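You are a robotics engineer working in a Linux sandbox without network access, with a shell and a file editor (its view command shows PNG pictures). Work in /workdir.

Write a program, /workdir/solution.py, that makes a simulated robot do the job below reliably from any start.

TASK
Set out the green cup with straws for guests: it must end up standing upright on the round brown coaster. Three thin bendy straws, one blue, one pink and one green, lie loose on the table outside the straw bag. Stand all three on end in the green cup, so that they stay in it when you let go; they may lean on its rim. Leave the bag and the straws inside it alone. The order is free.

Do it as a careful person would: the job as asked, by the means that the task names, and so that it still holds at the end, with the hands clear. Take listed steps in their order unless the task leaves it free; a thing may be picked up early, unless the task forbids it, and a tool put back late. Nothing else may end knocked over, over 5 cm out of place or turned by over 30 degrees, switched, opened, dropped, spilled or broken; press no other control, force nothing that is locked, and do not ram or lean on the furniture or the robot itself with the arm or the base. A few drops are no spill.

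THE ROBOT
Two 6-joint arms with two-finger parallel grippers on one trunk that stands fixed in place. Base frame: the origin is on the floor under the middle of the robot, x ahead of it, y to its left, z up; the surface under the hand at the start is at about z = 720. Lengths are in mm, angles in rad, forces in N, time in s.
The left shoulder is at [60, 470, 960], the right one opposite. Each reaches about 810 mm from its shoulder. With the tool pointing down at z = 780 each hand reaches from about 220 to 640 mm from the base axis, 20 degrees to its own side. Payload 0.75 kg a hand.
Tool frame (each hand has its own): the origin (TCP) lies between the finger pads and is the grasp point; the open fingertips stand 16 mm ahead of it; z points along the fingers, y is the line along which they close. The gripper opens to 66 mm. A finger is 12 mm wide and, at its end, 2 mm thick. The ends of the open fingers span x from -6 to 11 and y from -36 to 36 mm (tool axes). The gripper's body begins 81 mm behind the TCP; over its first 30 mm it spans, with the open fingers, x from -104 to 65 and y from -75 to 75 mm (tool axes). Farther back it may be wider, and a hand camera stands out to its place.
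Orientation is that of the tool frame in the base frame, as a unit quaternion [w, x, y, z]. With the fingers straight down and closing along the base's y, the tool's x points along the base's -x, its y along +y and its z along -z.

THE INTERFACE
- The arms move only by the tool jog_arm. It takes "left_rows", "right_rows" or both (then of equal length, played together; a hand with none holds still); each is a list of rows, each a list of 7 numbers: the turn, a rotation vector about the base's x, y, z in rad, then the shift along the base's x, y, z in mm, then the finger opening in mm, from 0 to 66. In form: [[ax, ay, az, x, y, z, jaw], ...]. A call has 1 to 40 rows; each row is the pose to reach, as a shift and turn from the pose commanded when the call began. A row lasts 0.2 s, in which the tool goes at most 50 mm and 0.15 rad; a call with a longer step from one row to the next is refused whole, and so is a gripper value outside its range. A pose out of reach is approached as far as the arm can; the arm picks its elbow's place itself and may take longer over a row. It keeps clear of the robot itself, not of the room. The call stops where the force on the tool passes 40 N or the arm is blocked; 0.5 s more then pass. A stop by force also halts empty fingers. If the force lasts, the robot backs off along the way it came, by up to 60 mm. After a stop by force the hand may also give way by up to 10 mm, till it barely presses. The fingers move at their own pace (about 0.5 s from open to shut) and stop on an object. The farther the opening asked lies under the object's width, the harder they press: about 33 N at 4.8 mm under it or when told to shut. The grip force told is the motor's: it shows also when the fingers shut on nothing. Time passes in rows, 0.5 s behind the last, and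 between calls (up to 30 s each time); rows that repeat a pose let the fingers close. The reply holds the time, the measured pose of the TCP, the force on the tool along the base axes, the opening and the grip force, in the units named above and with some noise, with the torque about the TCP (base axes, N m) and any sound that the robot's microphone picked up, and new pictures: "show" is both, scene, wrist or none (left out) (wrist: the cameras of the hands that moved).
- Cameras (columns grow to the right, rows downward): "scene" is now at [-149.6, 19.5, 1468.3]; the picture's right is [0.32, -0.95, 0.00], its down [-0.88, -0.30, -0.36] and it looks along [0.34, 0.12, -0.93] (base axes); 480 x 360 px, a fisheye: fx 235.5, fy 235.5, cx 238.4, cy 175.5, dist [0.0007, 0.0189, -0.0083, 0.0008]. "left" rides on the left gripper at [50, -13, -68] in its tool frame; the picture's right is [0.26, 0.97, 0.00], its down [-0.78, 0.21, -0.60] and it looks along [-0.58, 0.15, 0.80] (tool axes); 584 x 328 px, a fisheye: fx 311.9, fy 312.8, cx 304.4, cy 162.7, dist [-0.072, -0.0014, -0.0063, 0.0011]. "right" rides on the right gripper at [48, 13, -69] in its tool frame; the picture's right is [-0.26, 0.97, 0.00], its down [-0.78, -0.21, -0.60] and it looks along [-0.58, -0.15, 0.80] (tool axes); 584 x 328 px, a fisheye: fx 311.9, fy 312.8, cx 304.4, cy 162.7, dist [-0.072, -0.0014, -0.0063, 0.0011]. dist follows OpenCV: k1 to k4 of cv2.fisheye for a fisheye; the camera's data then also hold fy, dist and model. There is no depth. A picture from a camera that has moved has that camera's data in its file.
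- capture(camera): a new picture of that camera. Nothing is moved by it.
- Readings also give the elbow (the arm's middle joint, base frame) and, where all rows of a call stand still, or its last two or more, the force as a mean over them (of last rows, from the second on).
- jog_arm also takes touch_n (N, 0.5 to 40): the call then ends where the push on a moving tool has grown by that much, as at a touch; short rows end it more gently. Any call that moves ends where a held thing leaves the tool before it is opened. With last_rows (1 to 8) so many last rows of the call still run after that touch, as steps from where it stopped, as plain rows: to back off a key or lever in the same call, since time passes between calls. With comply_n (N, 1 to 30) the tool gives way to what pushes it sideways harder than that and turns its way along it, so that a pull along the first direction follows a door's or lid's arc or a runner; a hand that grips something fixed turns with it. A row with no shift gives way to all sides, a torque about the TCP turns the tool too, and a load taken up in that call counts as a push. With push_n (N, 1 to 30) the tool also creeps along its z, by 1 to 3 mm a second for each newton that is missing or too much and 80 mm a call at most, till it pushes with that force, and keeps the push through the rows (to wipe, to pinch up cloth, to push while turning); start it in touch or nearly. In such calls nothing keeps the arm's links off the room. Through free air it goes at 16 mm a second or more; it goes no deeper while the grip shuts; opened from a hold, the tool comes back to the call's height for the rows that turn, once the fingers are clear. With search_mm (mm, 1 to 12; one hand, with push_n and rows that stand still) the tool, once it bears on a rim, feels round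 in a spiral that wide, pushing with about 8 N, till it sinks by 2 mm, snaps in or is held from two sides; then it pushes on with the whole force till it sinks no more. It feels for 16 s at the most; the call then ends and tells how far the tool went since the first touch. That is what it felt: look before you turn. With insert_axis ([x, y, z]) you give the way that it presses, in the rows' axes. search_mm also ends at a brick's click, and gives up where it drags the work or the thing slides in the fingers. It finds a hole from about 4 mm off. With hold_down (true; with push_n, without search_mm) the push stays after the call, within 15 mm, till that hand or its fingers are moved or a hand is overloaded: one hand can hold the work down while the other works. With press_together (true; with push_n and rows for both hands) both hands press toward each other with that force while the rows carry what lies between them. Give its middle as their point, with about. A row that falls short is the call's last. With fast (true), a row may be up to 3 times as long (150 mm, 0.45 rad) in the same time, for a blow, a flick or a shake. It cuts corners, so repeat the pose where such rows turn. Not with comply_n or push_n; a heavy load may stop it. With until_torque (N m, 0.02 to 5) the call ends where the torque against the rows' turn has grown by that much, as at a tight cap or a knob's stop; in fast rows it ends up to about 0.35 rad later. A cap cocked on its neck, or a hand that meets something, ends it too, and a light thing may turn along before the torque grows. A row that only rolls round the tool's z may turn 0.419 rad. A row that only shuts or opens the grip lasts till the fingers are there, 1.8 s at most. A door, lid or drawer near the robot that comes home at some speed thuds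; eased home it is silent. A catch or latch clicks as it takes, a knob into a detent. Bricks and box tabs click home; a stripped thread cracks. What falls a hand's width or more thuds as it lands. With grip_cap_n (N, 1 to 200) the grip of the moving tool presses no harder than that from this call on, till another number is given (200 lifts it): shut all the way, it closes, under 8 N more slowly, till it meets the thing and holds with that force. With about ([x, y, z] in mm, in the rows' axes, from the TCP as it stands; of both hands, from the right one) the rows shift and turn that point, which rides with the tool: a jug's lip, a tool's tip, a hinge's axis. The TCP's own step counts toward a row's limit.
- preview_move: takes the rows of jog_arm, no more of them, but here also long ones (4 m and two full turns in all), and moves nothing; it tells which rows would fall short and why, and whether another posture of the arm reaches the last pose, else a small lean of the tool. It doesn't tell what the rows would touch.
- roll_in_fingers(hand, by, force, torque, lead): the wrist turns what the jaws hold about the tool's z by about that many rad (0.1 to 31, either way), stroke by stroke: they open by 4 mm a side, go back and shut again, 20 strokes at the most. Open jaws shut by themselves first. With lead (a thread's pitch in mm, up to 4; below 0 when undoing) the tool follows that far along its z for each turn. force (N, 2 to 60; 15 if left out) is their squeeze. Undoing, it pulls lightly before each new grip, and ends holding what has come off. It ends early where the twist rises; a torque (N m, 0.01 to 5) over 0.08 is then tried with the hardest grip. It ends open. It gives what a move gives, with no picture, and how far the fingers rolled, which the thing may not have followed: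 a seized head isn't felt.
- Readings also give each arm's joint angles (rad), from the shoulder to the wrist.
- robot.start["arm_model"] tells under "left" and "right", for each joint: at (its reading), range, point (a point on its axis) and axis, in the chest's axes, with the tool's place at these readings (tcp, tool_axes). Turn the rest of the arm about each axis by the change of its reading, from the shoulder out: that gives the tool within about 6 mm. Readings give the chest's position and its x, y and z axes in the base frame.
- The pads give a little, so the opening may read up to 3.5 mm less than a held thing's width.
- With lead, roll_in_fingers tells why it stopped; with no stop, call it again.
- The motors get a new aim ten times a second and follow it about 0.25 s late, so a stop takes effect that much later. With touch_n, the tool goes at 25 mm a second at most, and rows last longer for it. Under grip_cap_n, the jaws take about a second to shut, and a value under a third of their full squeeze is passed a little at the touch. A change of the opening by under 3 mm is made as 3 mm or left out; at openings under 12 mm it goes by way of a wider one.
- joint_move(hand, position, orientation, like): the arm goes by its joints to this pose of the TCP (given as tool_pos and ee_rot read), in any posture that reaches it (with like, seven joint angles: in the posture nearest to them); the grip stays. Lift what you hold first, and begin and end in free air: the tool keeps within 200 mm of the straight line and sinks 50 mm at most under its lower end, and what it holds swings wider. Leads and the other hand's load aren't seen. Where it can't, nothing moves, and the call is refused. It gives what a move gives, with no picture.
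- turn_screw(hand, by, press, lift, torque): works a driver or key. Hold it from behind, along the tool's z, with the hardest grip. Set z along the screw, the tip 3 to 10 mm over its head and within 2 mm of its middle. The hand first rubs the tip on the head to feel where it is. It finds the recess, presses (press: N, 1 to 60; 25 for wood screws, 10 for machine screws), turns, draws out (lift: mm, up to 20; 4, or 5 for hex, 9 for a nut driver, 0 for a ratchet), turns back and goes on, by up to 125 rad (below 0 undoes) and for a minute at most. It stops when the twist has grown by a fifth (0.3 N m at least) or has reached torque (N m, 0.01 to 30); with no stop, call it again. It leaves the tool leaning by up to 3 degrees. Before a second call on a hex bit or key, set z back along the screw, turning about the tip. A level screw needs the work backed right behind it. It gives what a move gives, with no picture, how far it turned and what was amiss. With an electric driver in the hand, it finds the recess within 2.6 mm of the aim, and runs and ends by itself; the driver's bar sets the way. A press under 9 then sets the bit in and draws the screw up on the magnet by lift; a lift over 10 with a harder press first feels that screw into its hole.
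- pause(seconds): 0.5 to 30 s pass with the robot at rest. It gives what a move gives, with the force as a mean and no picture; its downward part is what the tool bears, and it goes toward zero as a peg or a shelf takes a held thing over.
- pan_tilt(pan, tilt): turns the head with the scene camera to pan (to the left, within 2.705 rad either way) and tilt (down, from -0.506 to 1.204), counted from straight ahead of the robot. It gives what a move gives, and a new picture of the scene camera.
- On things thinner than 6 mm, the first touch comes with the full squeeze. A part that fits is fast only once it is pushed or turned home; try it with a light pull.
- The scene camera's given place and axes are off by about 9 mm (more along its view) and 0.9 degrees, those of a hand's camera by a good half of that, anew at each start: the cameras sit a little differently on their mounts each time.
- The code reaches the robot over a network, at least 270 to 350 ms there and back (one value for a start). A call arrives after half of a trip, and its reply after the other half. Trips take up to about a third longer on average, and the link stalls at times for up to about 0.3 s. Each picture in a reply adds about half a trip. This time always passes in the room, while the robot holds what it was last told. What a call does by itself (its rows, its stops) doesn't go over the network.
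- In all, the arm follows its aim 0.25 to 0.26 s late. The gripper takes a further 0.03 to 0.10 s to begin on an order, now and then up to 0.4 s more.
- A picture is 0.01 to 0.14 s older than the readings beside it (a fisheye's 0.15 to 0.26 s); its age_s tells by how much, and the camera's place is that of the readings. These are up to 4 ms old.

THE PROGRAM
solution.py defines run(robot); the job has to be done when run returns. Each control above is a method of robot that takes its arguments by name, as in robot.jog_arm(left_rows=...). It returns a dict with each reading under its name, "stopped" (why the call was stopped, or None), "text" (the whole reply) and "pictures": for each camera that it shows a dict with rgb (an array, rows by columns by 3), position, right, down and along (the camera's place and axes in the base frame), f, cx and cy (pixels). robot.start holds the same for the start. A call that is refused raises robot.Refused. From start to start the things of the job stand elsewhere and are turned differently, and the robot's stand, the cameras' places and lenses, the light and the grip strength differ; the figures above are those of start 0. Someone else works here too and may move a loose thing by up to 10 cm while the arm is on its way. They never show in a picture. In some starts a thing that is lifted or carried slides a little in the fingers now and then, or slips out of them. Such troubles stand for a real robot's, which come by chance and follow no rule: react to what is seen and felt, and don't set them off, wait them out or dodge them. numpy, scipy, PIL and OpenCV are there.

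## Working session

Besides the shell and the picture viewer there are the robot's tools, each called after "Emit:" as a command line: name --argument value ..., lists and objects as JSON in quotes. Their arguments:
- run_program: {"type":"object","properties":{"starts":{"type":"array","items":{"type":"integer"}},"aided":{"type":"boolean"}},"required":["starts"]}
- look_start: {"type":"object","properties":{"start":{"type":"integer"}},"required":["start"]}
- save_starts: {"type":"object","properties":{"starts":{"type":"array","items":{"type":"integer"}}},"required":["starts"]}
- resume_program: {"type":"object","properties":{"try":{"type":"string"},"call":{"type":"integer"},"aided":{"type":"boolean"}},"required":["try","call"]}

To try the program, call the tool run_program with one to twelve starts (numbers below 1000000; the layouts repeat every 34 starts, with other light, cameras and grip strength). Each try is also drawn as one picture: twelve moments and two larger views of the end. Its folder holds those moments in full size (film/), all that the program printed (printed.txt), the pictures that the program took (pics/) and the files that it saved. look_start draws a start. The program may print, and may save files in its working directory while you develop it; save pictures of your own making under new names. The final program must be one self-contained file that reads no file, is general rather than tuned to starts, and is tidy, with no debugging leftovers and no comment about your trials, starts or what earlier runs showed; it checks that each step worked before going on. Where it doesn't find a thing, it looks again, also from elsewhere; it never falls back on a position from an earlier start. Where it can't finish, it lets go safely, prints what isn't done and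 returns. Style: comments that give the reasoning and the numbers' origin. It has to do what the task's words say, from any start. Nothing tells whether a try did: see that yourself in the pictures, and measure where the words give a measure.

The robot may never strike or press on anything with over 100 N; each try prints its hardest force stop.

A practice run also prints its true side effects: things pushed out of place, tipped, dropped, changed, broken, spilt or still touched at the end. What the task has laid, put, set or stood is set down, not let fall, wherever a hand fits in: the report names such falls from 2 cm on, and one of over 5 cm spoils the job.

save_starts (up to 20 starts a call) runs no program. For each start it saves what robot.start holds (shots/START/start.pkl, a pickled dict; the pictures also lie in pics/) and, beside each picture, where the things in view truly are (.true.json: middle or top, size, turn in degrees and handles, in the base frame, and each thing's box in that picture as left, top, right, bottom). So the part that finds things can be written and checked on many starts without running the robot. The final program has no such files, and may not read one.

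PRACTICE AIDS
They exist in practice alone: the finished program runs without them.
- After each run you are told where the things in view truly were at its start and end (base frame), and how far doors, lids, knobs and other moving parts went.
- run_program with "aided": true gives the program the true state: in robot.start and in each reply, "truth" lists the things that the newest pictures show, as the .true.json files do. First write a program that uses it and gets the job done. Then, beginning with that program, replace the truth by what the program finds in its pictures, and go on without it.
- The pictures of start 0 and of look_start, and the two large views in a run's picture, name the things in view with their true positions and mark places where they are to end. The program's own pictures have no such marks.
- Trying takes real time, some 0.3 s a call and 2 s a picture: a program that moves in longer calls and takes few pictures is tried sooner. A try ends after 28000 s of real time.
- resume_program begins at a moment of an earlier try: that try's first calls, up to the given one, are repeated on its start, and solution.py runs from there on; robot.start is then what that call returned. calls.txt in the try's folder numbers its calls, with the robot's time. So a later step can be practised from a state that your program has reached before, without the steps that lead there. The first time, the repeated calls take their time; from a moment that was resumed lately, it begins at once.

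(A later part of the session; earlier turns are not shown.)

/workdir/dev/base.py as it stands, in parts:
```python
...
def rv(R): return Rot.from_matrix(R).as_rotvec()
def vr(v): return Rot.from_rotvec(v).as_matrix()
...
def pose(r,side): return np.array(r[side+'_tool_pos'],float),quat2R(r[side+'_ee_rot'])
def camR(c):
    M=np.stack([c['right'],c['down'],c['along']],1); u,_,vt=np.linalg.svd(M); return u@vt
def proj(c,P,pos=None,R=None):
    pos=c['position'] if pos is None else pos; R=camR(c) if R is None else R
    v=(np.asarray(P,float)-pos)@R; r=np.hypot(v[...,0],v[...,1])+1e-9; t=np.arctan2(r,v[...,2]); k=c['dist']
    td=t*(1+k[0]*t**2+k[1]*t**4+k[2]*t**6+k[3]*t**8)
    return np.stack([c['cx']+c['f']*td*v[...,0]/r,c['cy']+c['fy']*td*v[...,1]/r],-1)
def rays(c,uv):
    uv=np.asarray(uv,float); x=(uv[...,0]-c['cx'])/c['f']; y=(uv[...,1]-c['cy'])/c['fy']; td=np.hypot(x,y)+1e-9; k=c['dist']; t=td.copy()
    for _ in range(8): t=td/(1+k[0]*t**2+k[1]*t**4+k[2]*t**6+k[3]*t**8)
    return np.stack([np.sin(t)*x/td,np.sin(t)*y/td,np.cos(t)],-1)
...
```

View /workdir/m0.png

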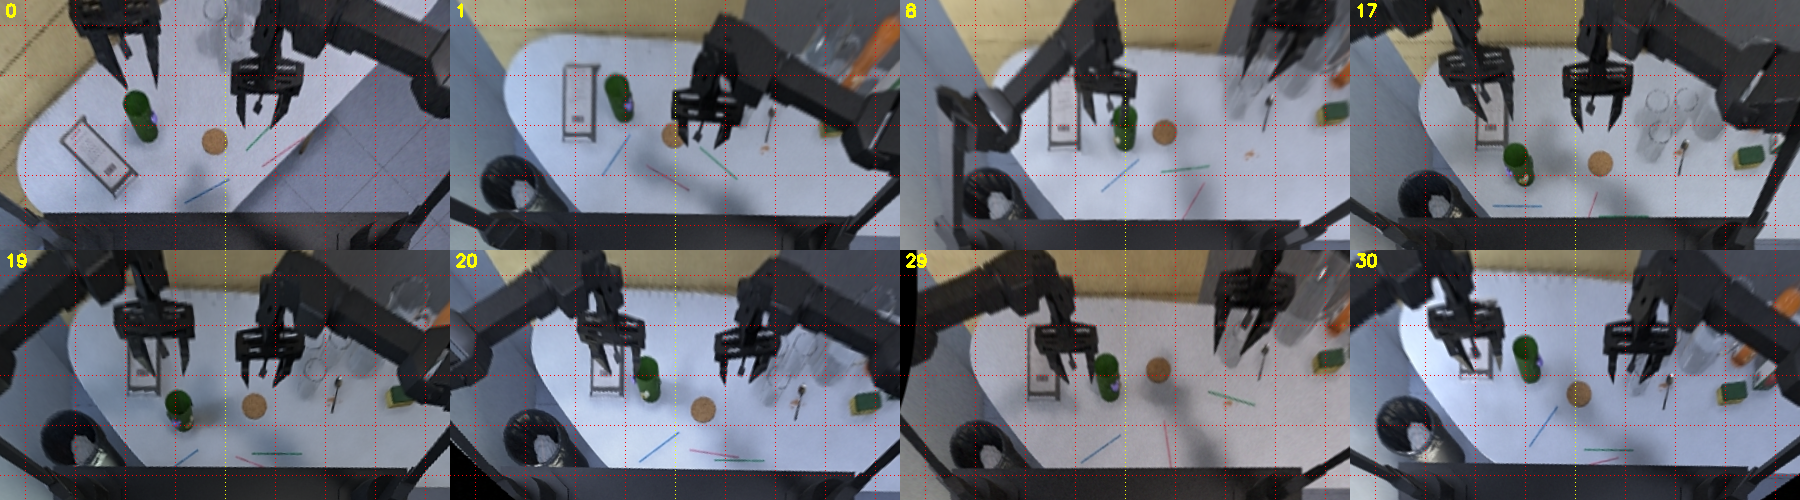

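View /workdir/m1.png

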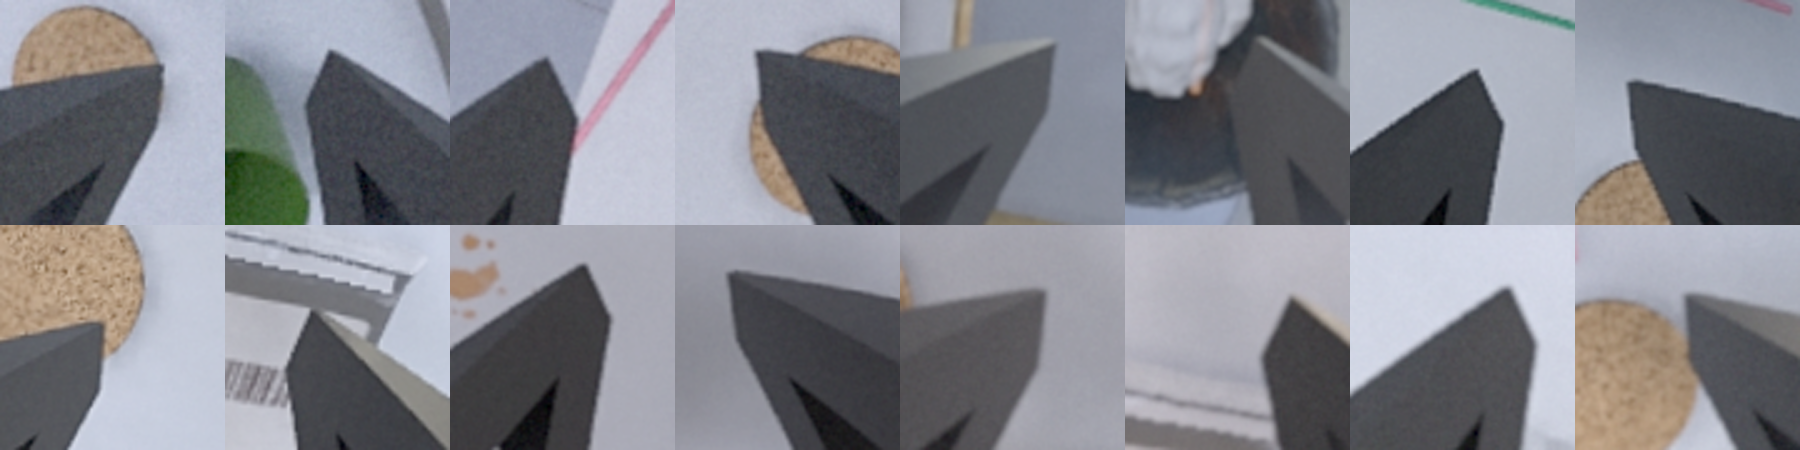

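```bash
cd /workdir/dev && cat > fing.py <<'E'
from base import *
from scipy.ndimage import map_coordinates
from scipy.optimize import least_squares
np.set_printoptions(linewidth=200,suppress=True)
# polylines A,B,C,D in pixels (start 0)
G={'left':[[(170,76.5),(210,71),(208.5,94),(190,128)],[(425,137),(392,115),(382.5,137),(388,178)]],
   'right':[[(160,152),(194,128),(206,153),(200,192)],[(448,80),(407.5,75),(410.5,99),(428,133)]]}
def samples(poly):
    P=[];N=[];S=[]
    poly=np.array(poly,float); cen=(poly[0]+poly[3])/2
    for k in range(3):
        a,b=poly[k],poly[k+1]; L=np.linalg.norm(b-a); u=(b-a)/L; n=np.array([-u[1],u[0]])
        if n@((a+b)/2-cen)<0: n=-n
        for t in np.arange(3,L-2,2.): P.append(a+u*t);N.append(n);S.append(k)
    return np.array(P),np.array(N),np.array(S)
def corners(rgb,poly):
    g=cv2.GaussianBlur(np.log(rgb.astype(np.float32).mean(2)+20),(0,0),1.2)
    lin=cv2.GaussianBlur(rgb.astype(np.float32).mean(2),(0,0),.8)
    at=lambda im,p:map_coordinates(im,[p[...,1],p[...,0]],order=1,mode='nearest')
    P,N,S=samples(poly)
    sh=np.stack(np.meshgrid(np.arange(-35,36.),np.arange(-35,36.)),-1).reshape(-1,1,2)
    sc=np.clip(at(g,P+sh+2*N)-at(g,P+sh-2*N),-.3,.5).mean(1); d=sh[sc.argmax(),0]
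    t=np.arange(-4,4.1,.25); prof=at(lin,(P+d)[:,None]+t[None,:,None]*N[:,None])
    gr=np.maximum(np.diff(prof,axis=1),0)**2; tm=(t[1:]+t[:-1])/2
    E=P+d+N*((gr*tm).sum(1)/(gr.sum(1)+1e-9))[:,None]
    Ls=[];res=0
    for k in range(3):
        vx,vy,x0,y0=cv2.fitLine(E[S==k].astype(np.float32),cv2.DIST_L1,0,.01,.01).ravel(); n=np.array([-vy,vx]); Ls.append((n,n@[x0,y0])); res=max(res,np.std(E[S==k]@n))
    X=lambda a,b:np.linalg.solve([a[0],b[0]],[a[1],b[1]])
    B,C=X(Ls[0],Ls[1]),X(Ls[1],Ls[2])
    A=E[0]-Ls[0][0]*(E[0]@Ls[0][0]-Ls[0][1]); D=E[-1]-Ls[2][0]*(E[-1]@Ls[2][0]-Ls[2][1])
    return np.array([A,B,C,D]),sc.max(),res
if __name__=='__main__':
  for side in G:
    A=[];M=[]
    for s in range(34):
        d=pickle.load(open(f'../shots/{s}/start.pkl','rb')); c=d['pictures'][side]; p,R=pose(d,side)
        o=[corners(c['rgb'],g) for g in G[side]]
        M.append(np.r_[(c['position']-p)@R,rv(R.T@camR(c))])
        if min(o[0][1],o[1][1])>.42 and max(o[0][2],o[1][2])<.35: A.append(np.r_[o[0][0],o[1][0]])
    A=np.array(A); M=np.array(M); m=M.mean(0); print(side,len(A),'mount',m.round(4),M.std(0).round(4)); print(A.mean(0).round(1).tolist(),A.std(0).round(1).tolist())
    d=rays(c,A).mean(0)@vr(m[3:]).T; y=np.r_[[-33]*4,[33]*4]
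    V=m[:3]+d*((y-m[1])/d[:,1])[:,None]; print(V.round(1))
    print('on z=16',(m[:3]+d*((16-m[2])/d[:,2])[:,None]).round(1)[[1,2,5,6]].tolist())
    i=[1,2,5,6]; T=[]
    for a in A:
        f=lambda x:np.r_[(proj(c,V[i],m[:3]+x[:3],vr(m[3:])@vr(x[3:]))-a[i]).ravel()/.3,x[3:]/.006]
        s=least_squares(f,np.zeros(6)); T.append(np.r_[s.x[:3],np.sqrt(np.mean(s.fun[:8]**2))*.3])
    T=np.array(T); print('std',T.std(0).round(2),'max',np.abs(T).max(0).round(2),'start0',T[0].round(1))
E
python3 fing.py
```

```text
left 7 mount [ 47.9161 -12.7243 -70.8517  -0.5441  -0.418    1.2642] [0.8139 0.8722 0.3812 0.0009 0.0012 0.0011]
[[170.9, 87.4], [208.3, 80.0], [205.0, 108.2], [191.0, 135.9], [427.4, 149.5], [397.9, 126.5], [387.3, 149.5], [394.2, 188.7]] [[9.8, 12.4], [10.4, 10.8], [9.8, 11.0], [10.2, 11.4], [10.4, 11.1], [10.4, 10.4], [10.0, 10.1], [11.0, 10.8]]
[[ 20.5 -33.  -17. ]
 [  8.2 -33.   16.8]
 [ -2.2 -33.   17. ]
 [ -3.5 -33.    2. ]
 [ 12.   33.   -2.2]
 [  5.3  33.   21.8]
 [ -4.9  33.   21.7]
 [ -8.4  33.    3.7]]
on z=16 [[8.5, -32.8, 16.0], [-1.6, -32.8, 16.0], [7.9, 30.1, 16.0], [-1.7, 30.2, 16.0]]
std [3.77 3.29 4.07 0.16] max [8.12 6.24 7.27 0.62] start0 [-0.4  2.1 -7.3  0.6]
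right 19 mount [ 47.5812  12.5941 -69.0028  -0.4481  -0.5823   1.7593] [1.0184 0.494  1.29   0.0015 0.0013 0.0013]
[[172.0, 147.7], [204.9, 126.4], [216.4, 150.5], [210.0, 187.0], [438.1, 85.3], [401.5, 78.6], [404.8, 107.7], [419.1, 135.6]] [[7.9, 9.8], [8.0, 9.2], [7.7, 8.8], [8.1, 9.2], [9.2, 11.5], [9.4, 10.0], [8.9, 9.7], [9.2, 11.0]]
[[ 15.  -33.   -4.2]
 [  7.6 -33.   19.3]
 [ -2.7 -33.   19.3]
 [ -6.1 -33.    3.5]
 [ 20.6  33.  -15.1]
 [  8.8  33.   17.3]
 [ -1.7  33.   17.7]
 [ -3.   33.    2.7]]
on z=16 [[9.1, -31.3, 16.0], [-0.8, -31.3, 16.0], [9.4, 32.7, 16.0], [-0.7, 32.6, 16.0]]
std [3.52 2.92 3.91 0.07] max [8.44 6.89 8.29 0.31] start0 [ 3.1  1.7 -2.4  0.1]
```

```bash
cd /workdir/dev && python3 - <<'E'
import numpy as np
c1=np.array([47.7,-12.7,-70]);c2=c1*[1,-1,1]
n1=np.cross(np.array([8.5,-33,17])-c1,np.array([20.5,-33,-16])-c1);n2=np.cross(np.array([6.5,-33,20.5])-c2,np.array([13.5,-33,-3.2])-c2)
d=np.cross(n1,n2);print(d/-d[2]*20)
E
cat > p1_head.py <<'E'
"""Set the green cup on the cork coaster and stand the three loose straws in it.

Lengths are in mm and angles in rad, in the base frame unless a name says otherwise.
"""
import math
from itertools import product

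import cv2
import numpy as np
from scipy.ndimage import map_coordinates
from scipy.optimize import least_squares
from scipy.spatial.transform import Rotation

# ---------------------------------------------------------------------------------------------
# The things of the job (sizes as measured on them)

TABLE = 720.0
CUP_RADIUS, CUP_HEIGHT, CUP_WALL, CUP_FLOOR = 42.5, 103.0, 2.5, 4.0
COASTER_RADIUS, COASTER_HEIGHT = 50.0, 6.0
STRAW_LENGTH, STRAW_RADIUS = 197.0, 3.0
STRAWS = ("blue", "pink", "green")
# Hues in degrees, once the table's own colour is taken for white (see View).
HUE = {"coaster": 5, "cup": 60, "green": 125, "blue": 172, "figure": 230, "pink": 318}

# ---------------------------------------------------------------------------------------------
# The robot (link lengths and ranges as in robot.start["arm_model"])

SIDES = ("left", "right")
OTHER = {"left": "right", "right": "left"}
OUTWARD = {"left": 1.0, "right": -1.0}
UPPER_ARM, FOREARM, HAND, CRANK = 305.85, 300.0, 199.7, 0.196
JOINT_LOW = np.array([-3.054, -1.815, 0.035, -3.054, -1.833, -3.054])
JOINT_HIGH = np.array([3.054, 1.222, 3.107, 3.054, 2.199, 3.054])
FLANGE = np.array([[0.0, 0, 1], [0, 1, 0], [-1, 0, 0]])  # tool axes in the last link's axes
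DOWN = np.diag([-1.0, 1.0, -1.0])                        # fingers down, camera facing ahead
UP = np.array([0.0, 0.0, 1.0])
OPEN = 66.0
# Outline of a fingertip as the hand's camera sees it (tool x, distance from the gripping face,
# tool z): a point of the outer edge, the two corners of the end, a point of the inner edge.
FINGER_OUTLINE = np.array([[12.5, 5.0, -4.0], [8.5, 0, 16], [-1.7, 0, 16], [-4.0, 0, 1.0]])


def rot_x(a):
    c, s = math.cos(a), math.sin(a)
    return np.array([[1, 0, 0], [0, c, -s], [0, s, c]])


def rot_y(a):
    c, s = math.cos(a), math.sin(a)
    return np.array([[c, 0, s], [0, 1, 0], [-s, 0, c]])


def rot_z(a):
    c, s = math.cos(a), math.sin(a)
    return np.array([[c, -s, 0], [s, c, 0], [0, 0, 1]])


def turn(vector):
    """Rotation matrix of a rotation vector."""
    return cv2.Rodrigues(np.array(vector, float))[0]


def turn_vector(matrix):
    return Rotation.from_matrix(matrix).as_rotvec()


def unit(v):
    return v / np.linalg.norm(v, axis=-1, keepdims=True)


def heading(angle):
    return np.array([math.cos(angle), math.sin(angle), 0.0])


def wrap(angle):
    return (angle + math.pi) % (2 * math.pi) - math.pi


def tool_axes(yaw, pitch=0.0, roll=0.0):
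    """Fingers down with the camera facing along yaw; pitch swings them that way, roll sideways."""
    return rot_z(yaw) @ rot_y(-pitch) @ rot_x(roll) @ DOWN


def shoulder(side):
    return np.array([60.0, 470.0 * OUTWARD[side], 960.0])


def forward(side, q):
    """TCP, tool axes, elbow and wrist for six joint angles (the left arm mirrors the right)."""
    s = -OUTWARD[side]
    waist = rot_z(s * q[0])
    elbow = shoulder(side) + UPPER_ARM * (waist @ rot_y(q[1] + CRANK))[:, 2]
    forearm = waist @ rot_y(q[1] + q[2] - math.pi / 2)
    wrist = elbow + FOREARM * forearm[:, 0]
    axes = forearm @ rot_x(s * q[3]) @ rot_y(q[4]) @ rot_x(s * q[5]) @ FLANGE
    return wrist + HAND * axes[:, 2], axes, elbow, wrist


def inverse(side, tcp, axes):
    """Joint angles with the elbow up and the wrist bent forward, or None beyond reach."""
    s = -OUTWARD[side]
    x, y, z = tcp - HAND * axes[:, 2] - shoulder(side)
    span = math.sqrt(x * x + y * y + z * z)
    if not 120 < span < UPPER_ARM + FOREARM - 1:
        return None
    yaw, rise = math.atan2(y, x), math.asin(z / span)
    lift = math.acos((UPPER_ARM**2 + span**2 - FOREARM**2) / (2 * UPPER_ARM * span)) + rise
    droop = math.acos((FOREARM**2 + span**2 - UPPER_ARM**2) / (2 * FOREARM * span)) - rise
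    m = (rot_z(yaw) @ rot_y(droop)).T @ axes @ FLANGE.T
    return np.array([s * yaw, math.pi / 2 - lift - CRANK, droop + lift + CRANK,
                     s * math.atan2(m[1, 0], -m[2, 0]), math.acos(max(-1, min(1, m[0, 0]))),
                     s * math.atan2(m[0, 1], m[0, 2])])


E
cat > p2_view.py <<'E'
# ---------------------------------------------------------------------------------------------
# Pictures

def sample(image, pixels):
    """Bilinear values of a one-channel image; 0 outside it."""
    return map_coordinates(image, [pixels[..., 1], pixels[..., 0]], order=1)


def edge_near(image, pixels, normals, reach):
    """Shift each pixel along its normal onto the dark-to-bright edge, to a part of a pixel."""
    steps = np.arange(-reach, reach + 0.1, 0.25)
    profile = sample(image, pixels[:, None] + steps[None, :, None] * normals[:, None])
    weight = np.maximum(np.diff(profile, axis=1), 0) ** 2
    return pixels + normals * (weight @ (steps[1:] - 0.125) / (weight.sum(1) + 1e-6))[:, None]


def cylinder_miss(origin, rays, foot, radius, height):
    """By how much each ray passes outside an upright cylinder, and how far away that is."""
    sink = np.minimum(rays[:, 2], -1e-3)
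    near, far = (foot[2] + height - origin[2]) / sink, (foot[2] - origin[2]) / sink
    offset, flat = origin[:2] - foot[:2], rays[:, :2]
    way = np.clip(-(flat @ offset) / ((flat**2).sum(1) + 1e-9), near, far)
    return np.linalg.norm(offset + flat * way[:, None], axis=1) - radius, way


def on_level(origin, rays, z):
    """Where rays meet the level z; rays that do not sink land very far away."""
    return origin + rays * ((z - origin[2]) / np.minimum(rays[..., 2], -1e-3))[..., None]


def in_work_area(p):
    """The part of the table that the hands can reach, with a rim to spare."""
    return 100 < p[0] < 850 and abs(p[1]) < 600


class Streak:
    """A straight stripe in a picture: its two end rays, and what lies just beyond each end."""

    def __init__(self, ends, beyond, width):
        self.ends, self.beyond, self.width = ends, beyond, width
        self.normal = unit(np.cross(ends[0], ends[1]))


class View:
    """One picture, taken from a known place, with its colours told against the white table."""

    def __init__(self, camera, picture, origin, axes, joints=None):
        self.camera, self.joints, self.origin, self.axes = camera, joints, origin, axes
        self.focal = np.array([picture["f"], picture.get("fy", picture["f"])], float)
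        self.centre = np.array([picture["cx"], picture["cy"]], float)
        self.dist = np.array(picture.get("dist", np.zeros(4)), float)
        self.fine = camera != "scene"  # from the head, a straw is hardly two pixels wide
        rgb = cv2.GaussianBlur(np.asarray(picture["rgb"], np.float32), (0, 0), 0.8)
        self.size = np.array(rgb.shape[1::-1])
        self.rgb = rgb / self._table_colour(rgb)
        self.level = self.rgb.mean(2)
        # Logarithms make the colour independent of shade; the 0.05 tames grain in the dark.
        red, green, blue = np.moveaxis(np.log(self.rgb + 0.05), 2, 0)
        u, v = (red - blue) / math.sqrt(2), (2 * green - red - blue) / math.sqrt(6)
        self.hue, self.strength = np.degrees(np.arctan2(v, u)), np.hypot(u, v)
        self.bare = ((self.strength < 0.16) & (self.level > 0.42)).astype(np.float32)
        self.black = ((self.strength < 0.2) & (self.level < 0.36)).astype(np.float32)

    def _table_colour(self, rgb):
        """The table is the brightest large thing where the work area is expected."""
        x, y = np.meshgrid(np.arange(200.0, 800, 8), np.arange(-400.0, 400, 8))
        pixels = self.project(np.stack([x.ravel(), y.ravel(), np.full(x.size, TABLE)], 1))
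        pixels = np.unique(pixels[self.contains(pixels)].astype(int), axis=0)
        colours = rgb[pixels[:, 1], pixels[:, 0]] if len(pixels) > 300 else rgb.reshape(-1, 3)
        blue = colours[:, 2]  # the channel in which the wooden wall is dark
        return np.maximum(np.median(colours[blue >= np.percentile(blue, 70)], axis=0), 20)

    def _bend(self, angle):
        return 1 + sum(k * angle ** (2 * i + 2) for i, k in enumerate(self.dist))

    def project_local(self, v):
        """Pixels of points given in the camera's axes (OpenCV's fisheye model)."""
        off_axis = np.linalg.norm(v[..., :2], axis=-1, keepdims=True) + 1e-9
        angle = np.minimum(np.arctan2(off_axis, v[..., 2:]), 1.5)
        return self.centre + self.focal * angle * self._bend(angle) * v[..., :2] / off_axis

    def project(self, points):
        return self.project_local((points - self.origin) @ self.axes)

    def rays(self, pixels):
        """Unit rays of pixels in the camera's axes."""
        v = (pixels - self.centre) / self.focal
        angle = bent = np.linalg.norm(v, axis=-1, keepdims=True) + 1e-9
        for _ in range(8):
            angle = bent / self._bend(angle)
        return np.concatenate([np.sin(angle) * v / bent, np.cos(angle)], axis=-1)

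    def contains(self, pixels, border=2):
        return np.all((pixels >= border) & (pixels < self.size - 1 - border), axis=-1)

    def coloured(self, name, hue_range, strength):
        off_hue = np.abs((self.hue - HUE[name] + 180) % 360 - 180)
        return ((off_hue < hue_range) & (self.strength > strength)).astype(np.uint8)

    @staticmethod
    def patches(mask, least):
        """Connected patches of a mask, largest first, as masks."""
        count, labels, stats, _ = cv2.connectedComponentsWithStats(mask)
        order = sorted(range(1, count), key=lambda k: -stats[k, cv2.CC_STAT_AREA])
        return [labels == k for k in order[:12] if stats[k, cv2.CC_STAT_AREA] >= least]

    def _outline(self, patch):
        """Rays along a patch's edge, only where it borders on bare table and so is not hidden."""
        contours = cv2.findContours(patch.astype(np.uint8), cv2.RETR_EXTERNAL,
                                    cv2.CHAIN_APPROX_NONE)[0]
        ring = max(contours, key=len)[:, 0].astype(float)
        along = np.roll(ring, -3, axis=0) - np.roll(ring, 3, axis=0) + 1e-6
        normals = unit(np.stack([-along[:, 1], along[:, 0]], 1))
        reach = 4.0 if self.fine else 3.0
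        free = (sample(self.bare, ring + reach * normals) > 0.9) & self.contains(ring, 6)
        return self.rays(edge_near(self.rgb[..., 2], ring[free], normals[free], reach))

    def find_round(self, name, base=TABLE, slack=2.5):
        """The coaster or the upright cup: (middle of its foot, rays of its outline) or None.

        The thing's known shape is slid over the table until it fits a patch of its colour; that
        rejects the stain, the sponge and the bottle, and copes with a part being hidden.
        """
        radius, height = SHAPE[name]
        mask = self.coloured(name, 14, 0.27) if name == "coaster" else self.coloured(name, 24, 0.25)
        best, best_score = None, 0.0
        for patch in self.patches(mask, 400 if self.fine else 80):
            inside = np.argwhere(patch)[:, ::-1].astype(float)
            area, inside = len(inside), self.rays(inside[::max(1, len(inside) // 60)]) @ self.axes.T
            guess = on_level(self.origin, unit(inside.mean(0)), base + height / 2)
            pixel = np.linalg.norm(guess - self.origin) / self.focal[0]
            if not in_work_area(guess) or not 1500 < area * pixel**2 < 20000:
                continue
            outline = self._outline(patch)
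            if len(outline) * pixel < 90:  # under a third of the way round fixes no place
                continue
            edge = outline @ self.axes.T

            def miss(xy, rays):
                return cylinder_miss(self.origin, rays, (*xy, base), radius, height)[0]

            def misfit(xy):
                return (np.minimum(np.abs(miss(xy, edge[::3])), 10).mean()
                        + np.clip(miss(xy, inside), 0, 10).mean())

            start = min((guess[:2] + d for d in product(range(-48, 49, 8), repeat=2)), key=misfit)
            xy = least_squares(miss, start, args=(edge,), loss="cauchy", f_scale=slack / 2).x
            fits = np.abs(miss(xy, edge)) < max(slack, pixel)
            score = fits.sum() * pixel
            if fits.mean() > 0.6 and (miss(xy, inside) < 6).mean() > 0.9 and score > best_score:
                best, best_score = (np.array([*xy, base]), outline[fits]), score
        return best

    def streaks(self, colour):
        """Straight stripes of a straw's colour, largest first; pieces in one line are joined."""
        tint = self.strength * np.cos(np.radians(self.hue - HUE[colour]))
        # Taking away whatever is wider than a straw removes the bluish floor and shadows.
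        kernel = np.ones((45, 45) if self.fine else (7, 7), np.uint8)
        thin = cv2.morphologyEx(np.maximum(tint, 0), cv2.MORPH_TOPHAT, kernel)
        least = 0.17 if self.fine else 0.085
        mask = self.coloured(colour, 22, least) & (thin > least) & (self.level > 0.14)
        pieces = [np.argwhere(p)[:, ::-1] for p in self.patches(mask, 25 if self.fine else 10)]
        found = []
        while pieces:
            pixels = pieces.pop(0)
            rays = self.rays(pixels)
            _, spread, (middle, along, normal) = np.linalg.svd(rays, full_matrices=False)
            if spread[1] < 2.5 * spread[2]:
                continue
            width = math.sqrt(12 / len(rays)) * spread[2]  # of an evenly filled stripe
            in_line = [np.abs(self.rays(p) @ normal).mean() < 0.8 * width for p in pieces]
            pixels = np.vstack([pixels] + [p for p, yes in zip(pieces, in_line) if yes])
            pieces = [p for p, yes in zip(pieces, in_line) if not yes]
            found.append(self._streak(pixels, tint, width))
        return found

    def _streak(self, pixels, tint, width):
        rays = self.rays(pixels)
        weight = np.sqrt(tint[pixels[:, 1], pixels[:, 0]])[:, None]
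        middle, along, _ = np.linalg.svd(rays * weight, full_matrices=False)[2]
        middle = middle * np.sign(middle[2])
        angles = np.arctan2(rays @ along, rays @ middle)
        ends, beyond = [], []
        for limit, way in ((angles.min(), -1), (angles.max(), 1)):
            # The true end lies where the colour has faded to half, whatever the blur.
            steps = limit + way * np.arange(-10, 8.1, 0.25) / self.focal[0]
            line = np.outer(np.cos(steps), middle) + np.outer(np.sin(steps), along)
            trace = self.project_local(line)
            profile = sample(tint * self.level, trace)
            strong = np.nonzero(profile[:49] >= 0.5 * np.median(profile[:24]))[0]
            ends.append(line[strong[-1] if len(strong) else 40])
            past = trace[52:]
            if not self.contains(past).all() or sample(self.black, past).mean() > 0.3:
                beyond.append("hidden")
            else:
                beyond.append("table" if sample(self.bare, past).mean() > 0.7 else "thing")
        return Streak(np.array(ends), beyond, width)

    def find_lying(self, colour, slack=8.0):
        """A straw on the table: (visible ends, which of them are true ends, streak) or None."""
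        for streak in self.streaks(colour):
            ends = on_level(self.origin, streak.ends @ self.axes.T, TABLE + STRAW_RADIUS)
            length = np.linalg.norm(ends[1] - ends[0])
            width = streak.width * np.linalg.norm(ends - self.origin, axis=1).mean()
            true = [b == "table" for b in streak.beyond]
            shortest = STRAW_LENGTH - slack if all(true) else 40
            if (in_work_area(ends.mean(0)) and shortest < length < STRAW_LENGTH + slack
                    and 3 < width < (14 if self.fine else 20)):
                return ends, true, streak
        return None


SHAPE = {"cup": (CUP_RADIUS, CUP_HEIGHT), "coaster": (COASTER_RADIUS, COASTER_HEIGHT)}


E
cat > devwrap.py <<'E'


# ---- development logging (not part of the final file)
import pickle as _pickle
class _Rec:
    def __init__(s,robot): s._r=robot; s.start=robot.start; s.Refused=robot.Refused; s.log=[('start',{},robot.start)]; s.truth=robot.start.get('truth')
    def __getattr__(s,n):
        f=getattr(s._r,n)
        def g(**k):
            r=f(**k); s.log.append((n,k,r))
            if r.get('truth'): s.truth=r['truth']
            return r
        return g
    def note(s,*a): s.log.append(('note',a,{}))
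_run=run
def run(robot):
    rec=_Rec(robot)
    try: _run(rec)
    finally: _pickle.dump(rec.log,open('log.pkl','wb'))
E
cat > e2.py <<'E'
def rd(r,side): return np.delete(np.array(r[side+'_joint angles'],float),2)
def jrows(side,q0,q1,n,jaw=66.):
    p0,R0=forward(side,q0)[:2]; out=[]
    for k in range(1,n+1):
        f=k/n; f=f-math.sin(2*math.pi*f)/(2*math.pi)*.5
        p,R=forward(side,q0+(q1-q0)*f)[:2]; out.append([*map(float,turn_vector(R@R0.T)),*map(float,p-p0),jaw])
    return out
def nrows(side,q0,q1):
    for n in range(2,41):
        rows=np.array([[0]*7]+jrows(side,q0,q1,n))
        a=max(np.linalg.norm(turn_vector(turn(rows[i+1,:3])@turn(rows[i,:3]).T)) for i in range(n))
        if np.linalg.norm(np.diff(rows[:,3:6],axis=0),axis=1).max()<45 and a<.145: return n
POSES=[((330,200,1000),-35,0,0),((300,200,960),-85,-15,0),((430,130,950),-150,-5,0),((520,280,980),-115,10,-25),((400,60,900),-25,-20,0),((400,150,960),-50,25,25),((360,100,880),-110,-20,20),((420,120,930),140,-55,35),((400,100,860),-60,-15,0),((330,200,1000),-35,0,0)]
def run(robot):
    r=robot.start
    def go(side,q1,**k):
        nonlocal r
        q0=rd(r,side); n=nrows(side,q0,q1)
        if n is None: go(side,(q0+q1)/2); return go(side,q1,**k)
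        rows=jrows(side,q0,q1,n); rows+=rows[-1:]*min(2,40-n)
        r=robot.jog_arm(**{side+'_rows':rows},**k); print(side,n,r['t'],r['stopped'],np.degrees(rd(r,side)-q1).round(1),np.degrees(q1).round())
    def Q(side,p,y,pi,ro):
        o=OUTWARD[side]; return inverse(side,np.array([p[0],p[1]*o,p[2]],float),tool_axes(math.radians(y*o),math.radians(pi),math.radians(ro*o)))
    for side in SIDES: go(side,Q(side,(300,430,1030),0,0,0))
    r=robot.pan_tilt(pan=0.,tilt=0.9)
    robot.capture(camera='scene')
    for side in SIDES:
        for P in POSES: go(side,Q(side,*P),show='wrist')
        go(side,Q(side,(300,430,1030),0,0,0))
    if abs(robot.start['left_tool_pos'][0]-434)<1.5:
        side='left'; go(side,Q(side,(380,100,950),0,0,0))
        p0,R0=forward(side,rd(r,side))[:2]
        for yaw,pitch in ((0,0),(-90,0),(-170,0),(-45,0),(-135,0),(0,20),(-170,-20)):
            w=turn_vector(tool_axes(math.radians(yaw),math.radians(pitch))@R0.T); o=[]
            for xx in (180,210,230,240,250,260,270,290,310):
                rows=[[*map(float,w),*map(float,np.array([xx,100,z])-p0),20.] for z in (950,736)]
                t=robot.preview_move(left_rows=rows)['text']
                o.append((xx,t.split('short by ')[1].split(' mm')[0] if 'short by' in t else 0))
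            print(yaw,pitch,o)
E
cat p1_head.py p2_view.py e2.py devwrap.py > ../solution.py; python3 - <<'E'
exec(open('p1_head.py').read()); exec(open('e2.py').read())
for p,y,pi,ro in POSES: print(np.degrees(inverse('left',np.array(p,float),tool_axes(*np.radians([y,pi,ro])))).round())
E
```

```text
[ -1.81911438 -24.40154135 -20.        ]
[45.  5. 95. -0. 80. 10.]
[ 53.  11.  96.  -8.  85. -31.]
[  44.   30.   68.   -5.   81. -105.]
AttributeError: 'NoneType' object has no attribute 'degrees'

The above exception was the direct cause of the following exception:

Traceback (most recent call last):
  File "<stdin>", line 2, in <module>
TypeError: loop of ufunc does not support argument 0 of type NoneType which has no callable degrees method
```

```bash
cd /workdir/dev && sed -i 's/((520,280,980),-115,10,-25)/((520,280,960),-115,10,20)/; s/((420,120,930),140,-55,35)/((420,120,930),150,-60,0)/' e2.py && python3 - <<'E'
exec(open('p1_head.py').read()); exec(open('e2.py').read())
for p,y,pi,ro in POSES:
    R=tool_axes(*np.radians([y,pi,ro])); q=inverse('left',np.array(p,float),R); print(None if q is None else np.degrees(q).round(), (R@[-.577,.153,.802]).round(2))
E
```

```text
[45.  5. 95. -0. 80. 10.] [ 0.56 -0.21 -0.8 ]
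[ 53.  11.  96.  -8.  85. -31.] [ 0.18 -0.34 -0.92]
[  44.   30.   68.   -5.   81. -105.] [-0.36 -0.38 -0.85]
[  18.   17.   89.   14.   55. -102.] [ 0.09 -0.8  -0.59]
None [ 0.31  0.03 -0.95]
[ 54.  11. 103. -36.  50.  30.] [ 0.88 -0.31 -0.36]
[ 62.  28.  90. -31.  64. -37.] [ 0.29 -0.43 -0.86]
[  51.   12.  122. -123.   22.  -44.] [ 0.28 -0.34 -0.9 ]
[ 49.  47.  56.  -3.  92. -11.] [ 0.31 -0.23 -0.92]
[45.  5. 95. -0. 80. 10.] [ 0.56 -0.21 -0.8 ]
```

```bash
cd /workdir/dev && sed -i 's/((400,60,900),-25,-20,0)/((370,110,900),-25,-20,0)/; s/((420,120,930),150,-60,0)/((420,120,930),160,-60,0),((400,130,930),170,-80,0)/' e2.py && python3 - <<'E'
import re
s=open('p1_head.py').read()
s=s[:s.index('# Outline of a fingertip')]+'''# Outlines of the fingertips as the hand's camera sees them (tool x and z on the gripping face): a
# point of the upper edge, the two corners of the end, a point of the lower edge.
NEAR_FINGER = np.array([[20.5, -17.0], [8.5, 16.0], [-1.7, 16.0], [-3.5, 2.0]])
FAR_FINGER = np.array([[13.8, -7.0], [8.5, 16.0], [-1.7, 16.0], [-5.2, 0.5]])
'''+s[s.index('\n\ndef rot_x'):]
open('p1_head.py','w').write(s)
exec(s); exec(open('e2.py').read())
for p,y,pi,ro in POSES:
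    R=tool_axes(*np.radians([y,pi,ro])); q=inverse('left',np.array(p,float),R); print(None if q is None else np.degrees(q).round(),end='')
E
cat p1_head.py p2_view.py e2.py devwrap.py > ../solution.py
```

```text
[45.  5. 95. -0. 80. 10.][ 53.  11.  96.  -8.  85. -31.][  44.   30.   68.   -5.   81. -105.][  18.   17.   89.   14.   55. -102.][46. 42. 59.  7. 98. 21.][ 54.  11. 103. -36.  50.  30.][ 62.  28.  90. -31.  64. -37.][  56.   15.  119. -103.   31.  -55.][  64.   23.  123. -115.   62.  -31.][ 49.  47.  56.  -3.  92. -11.][45.  5. 95. -0. 80. 10.]
```

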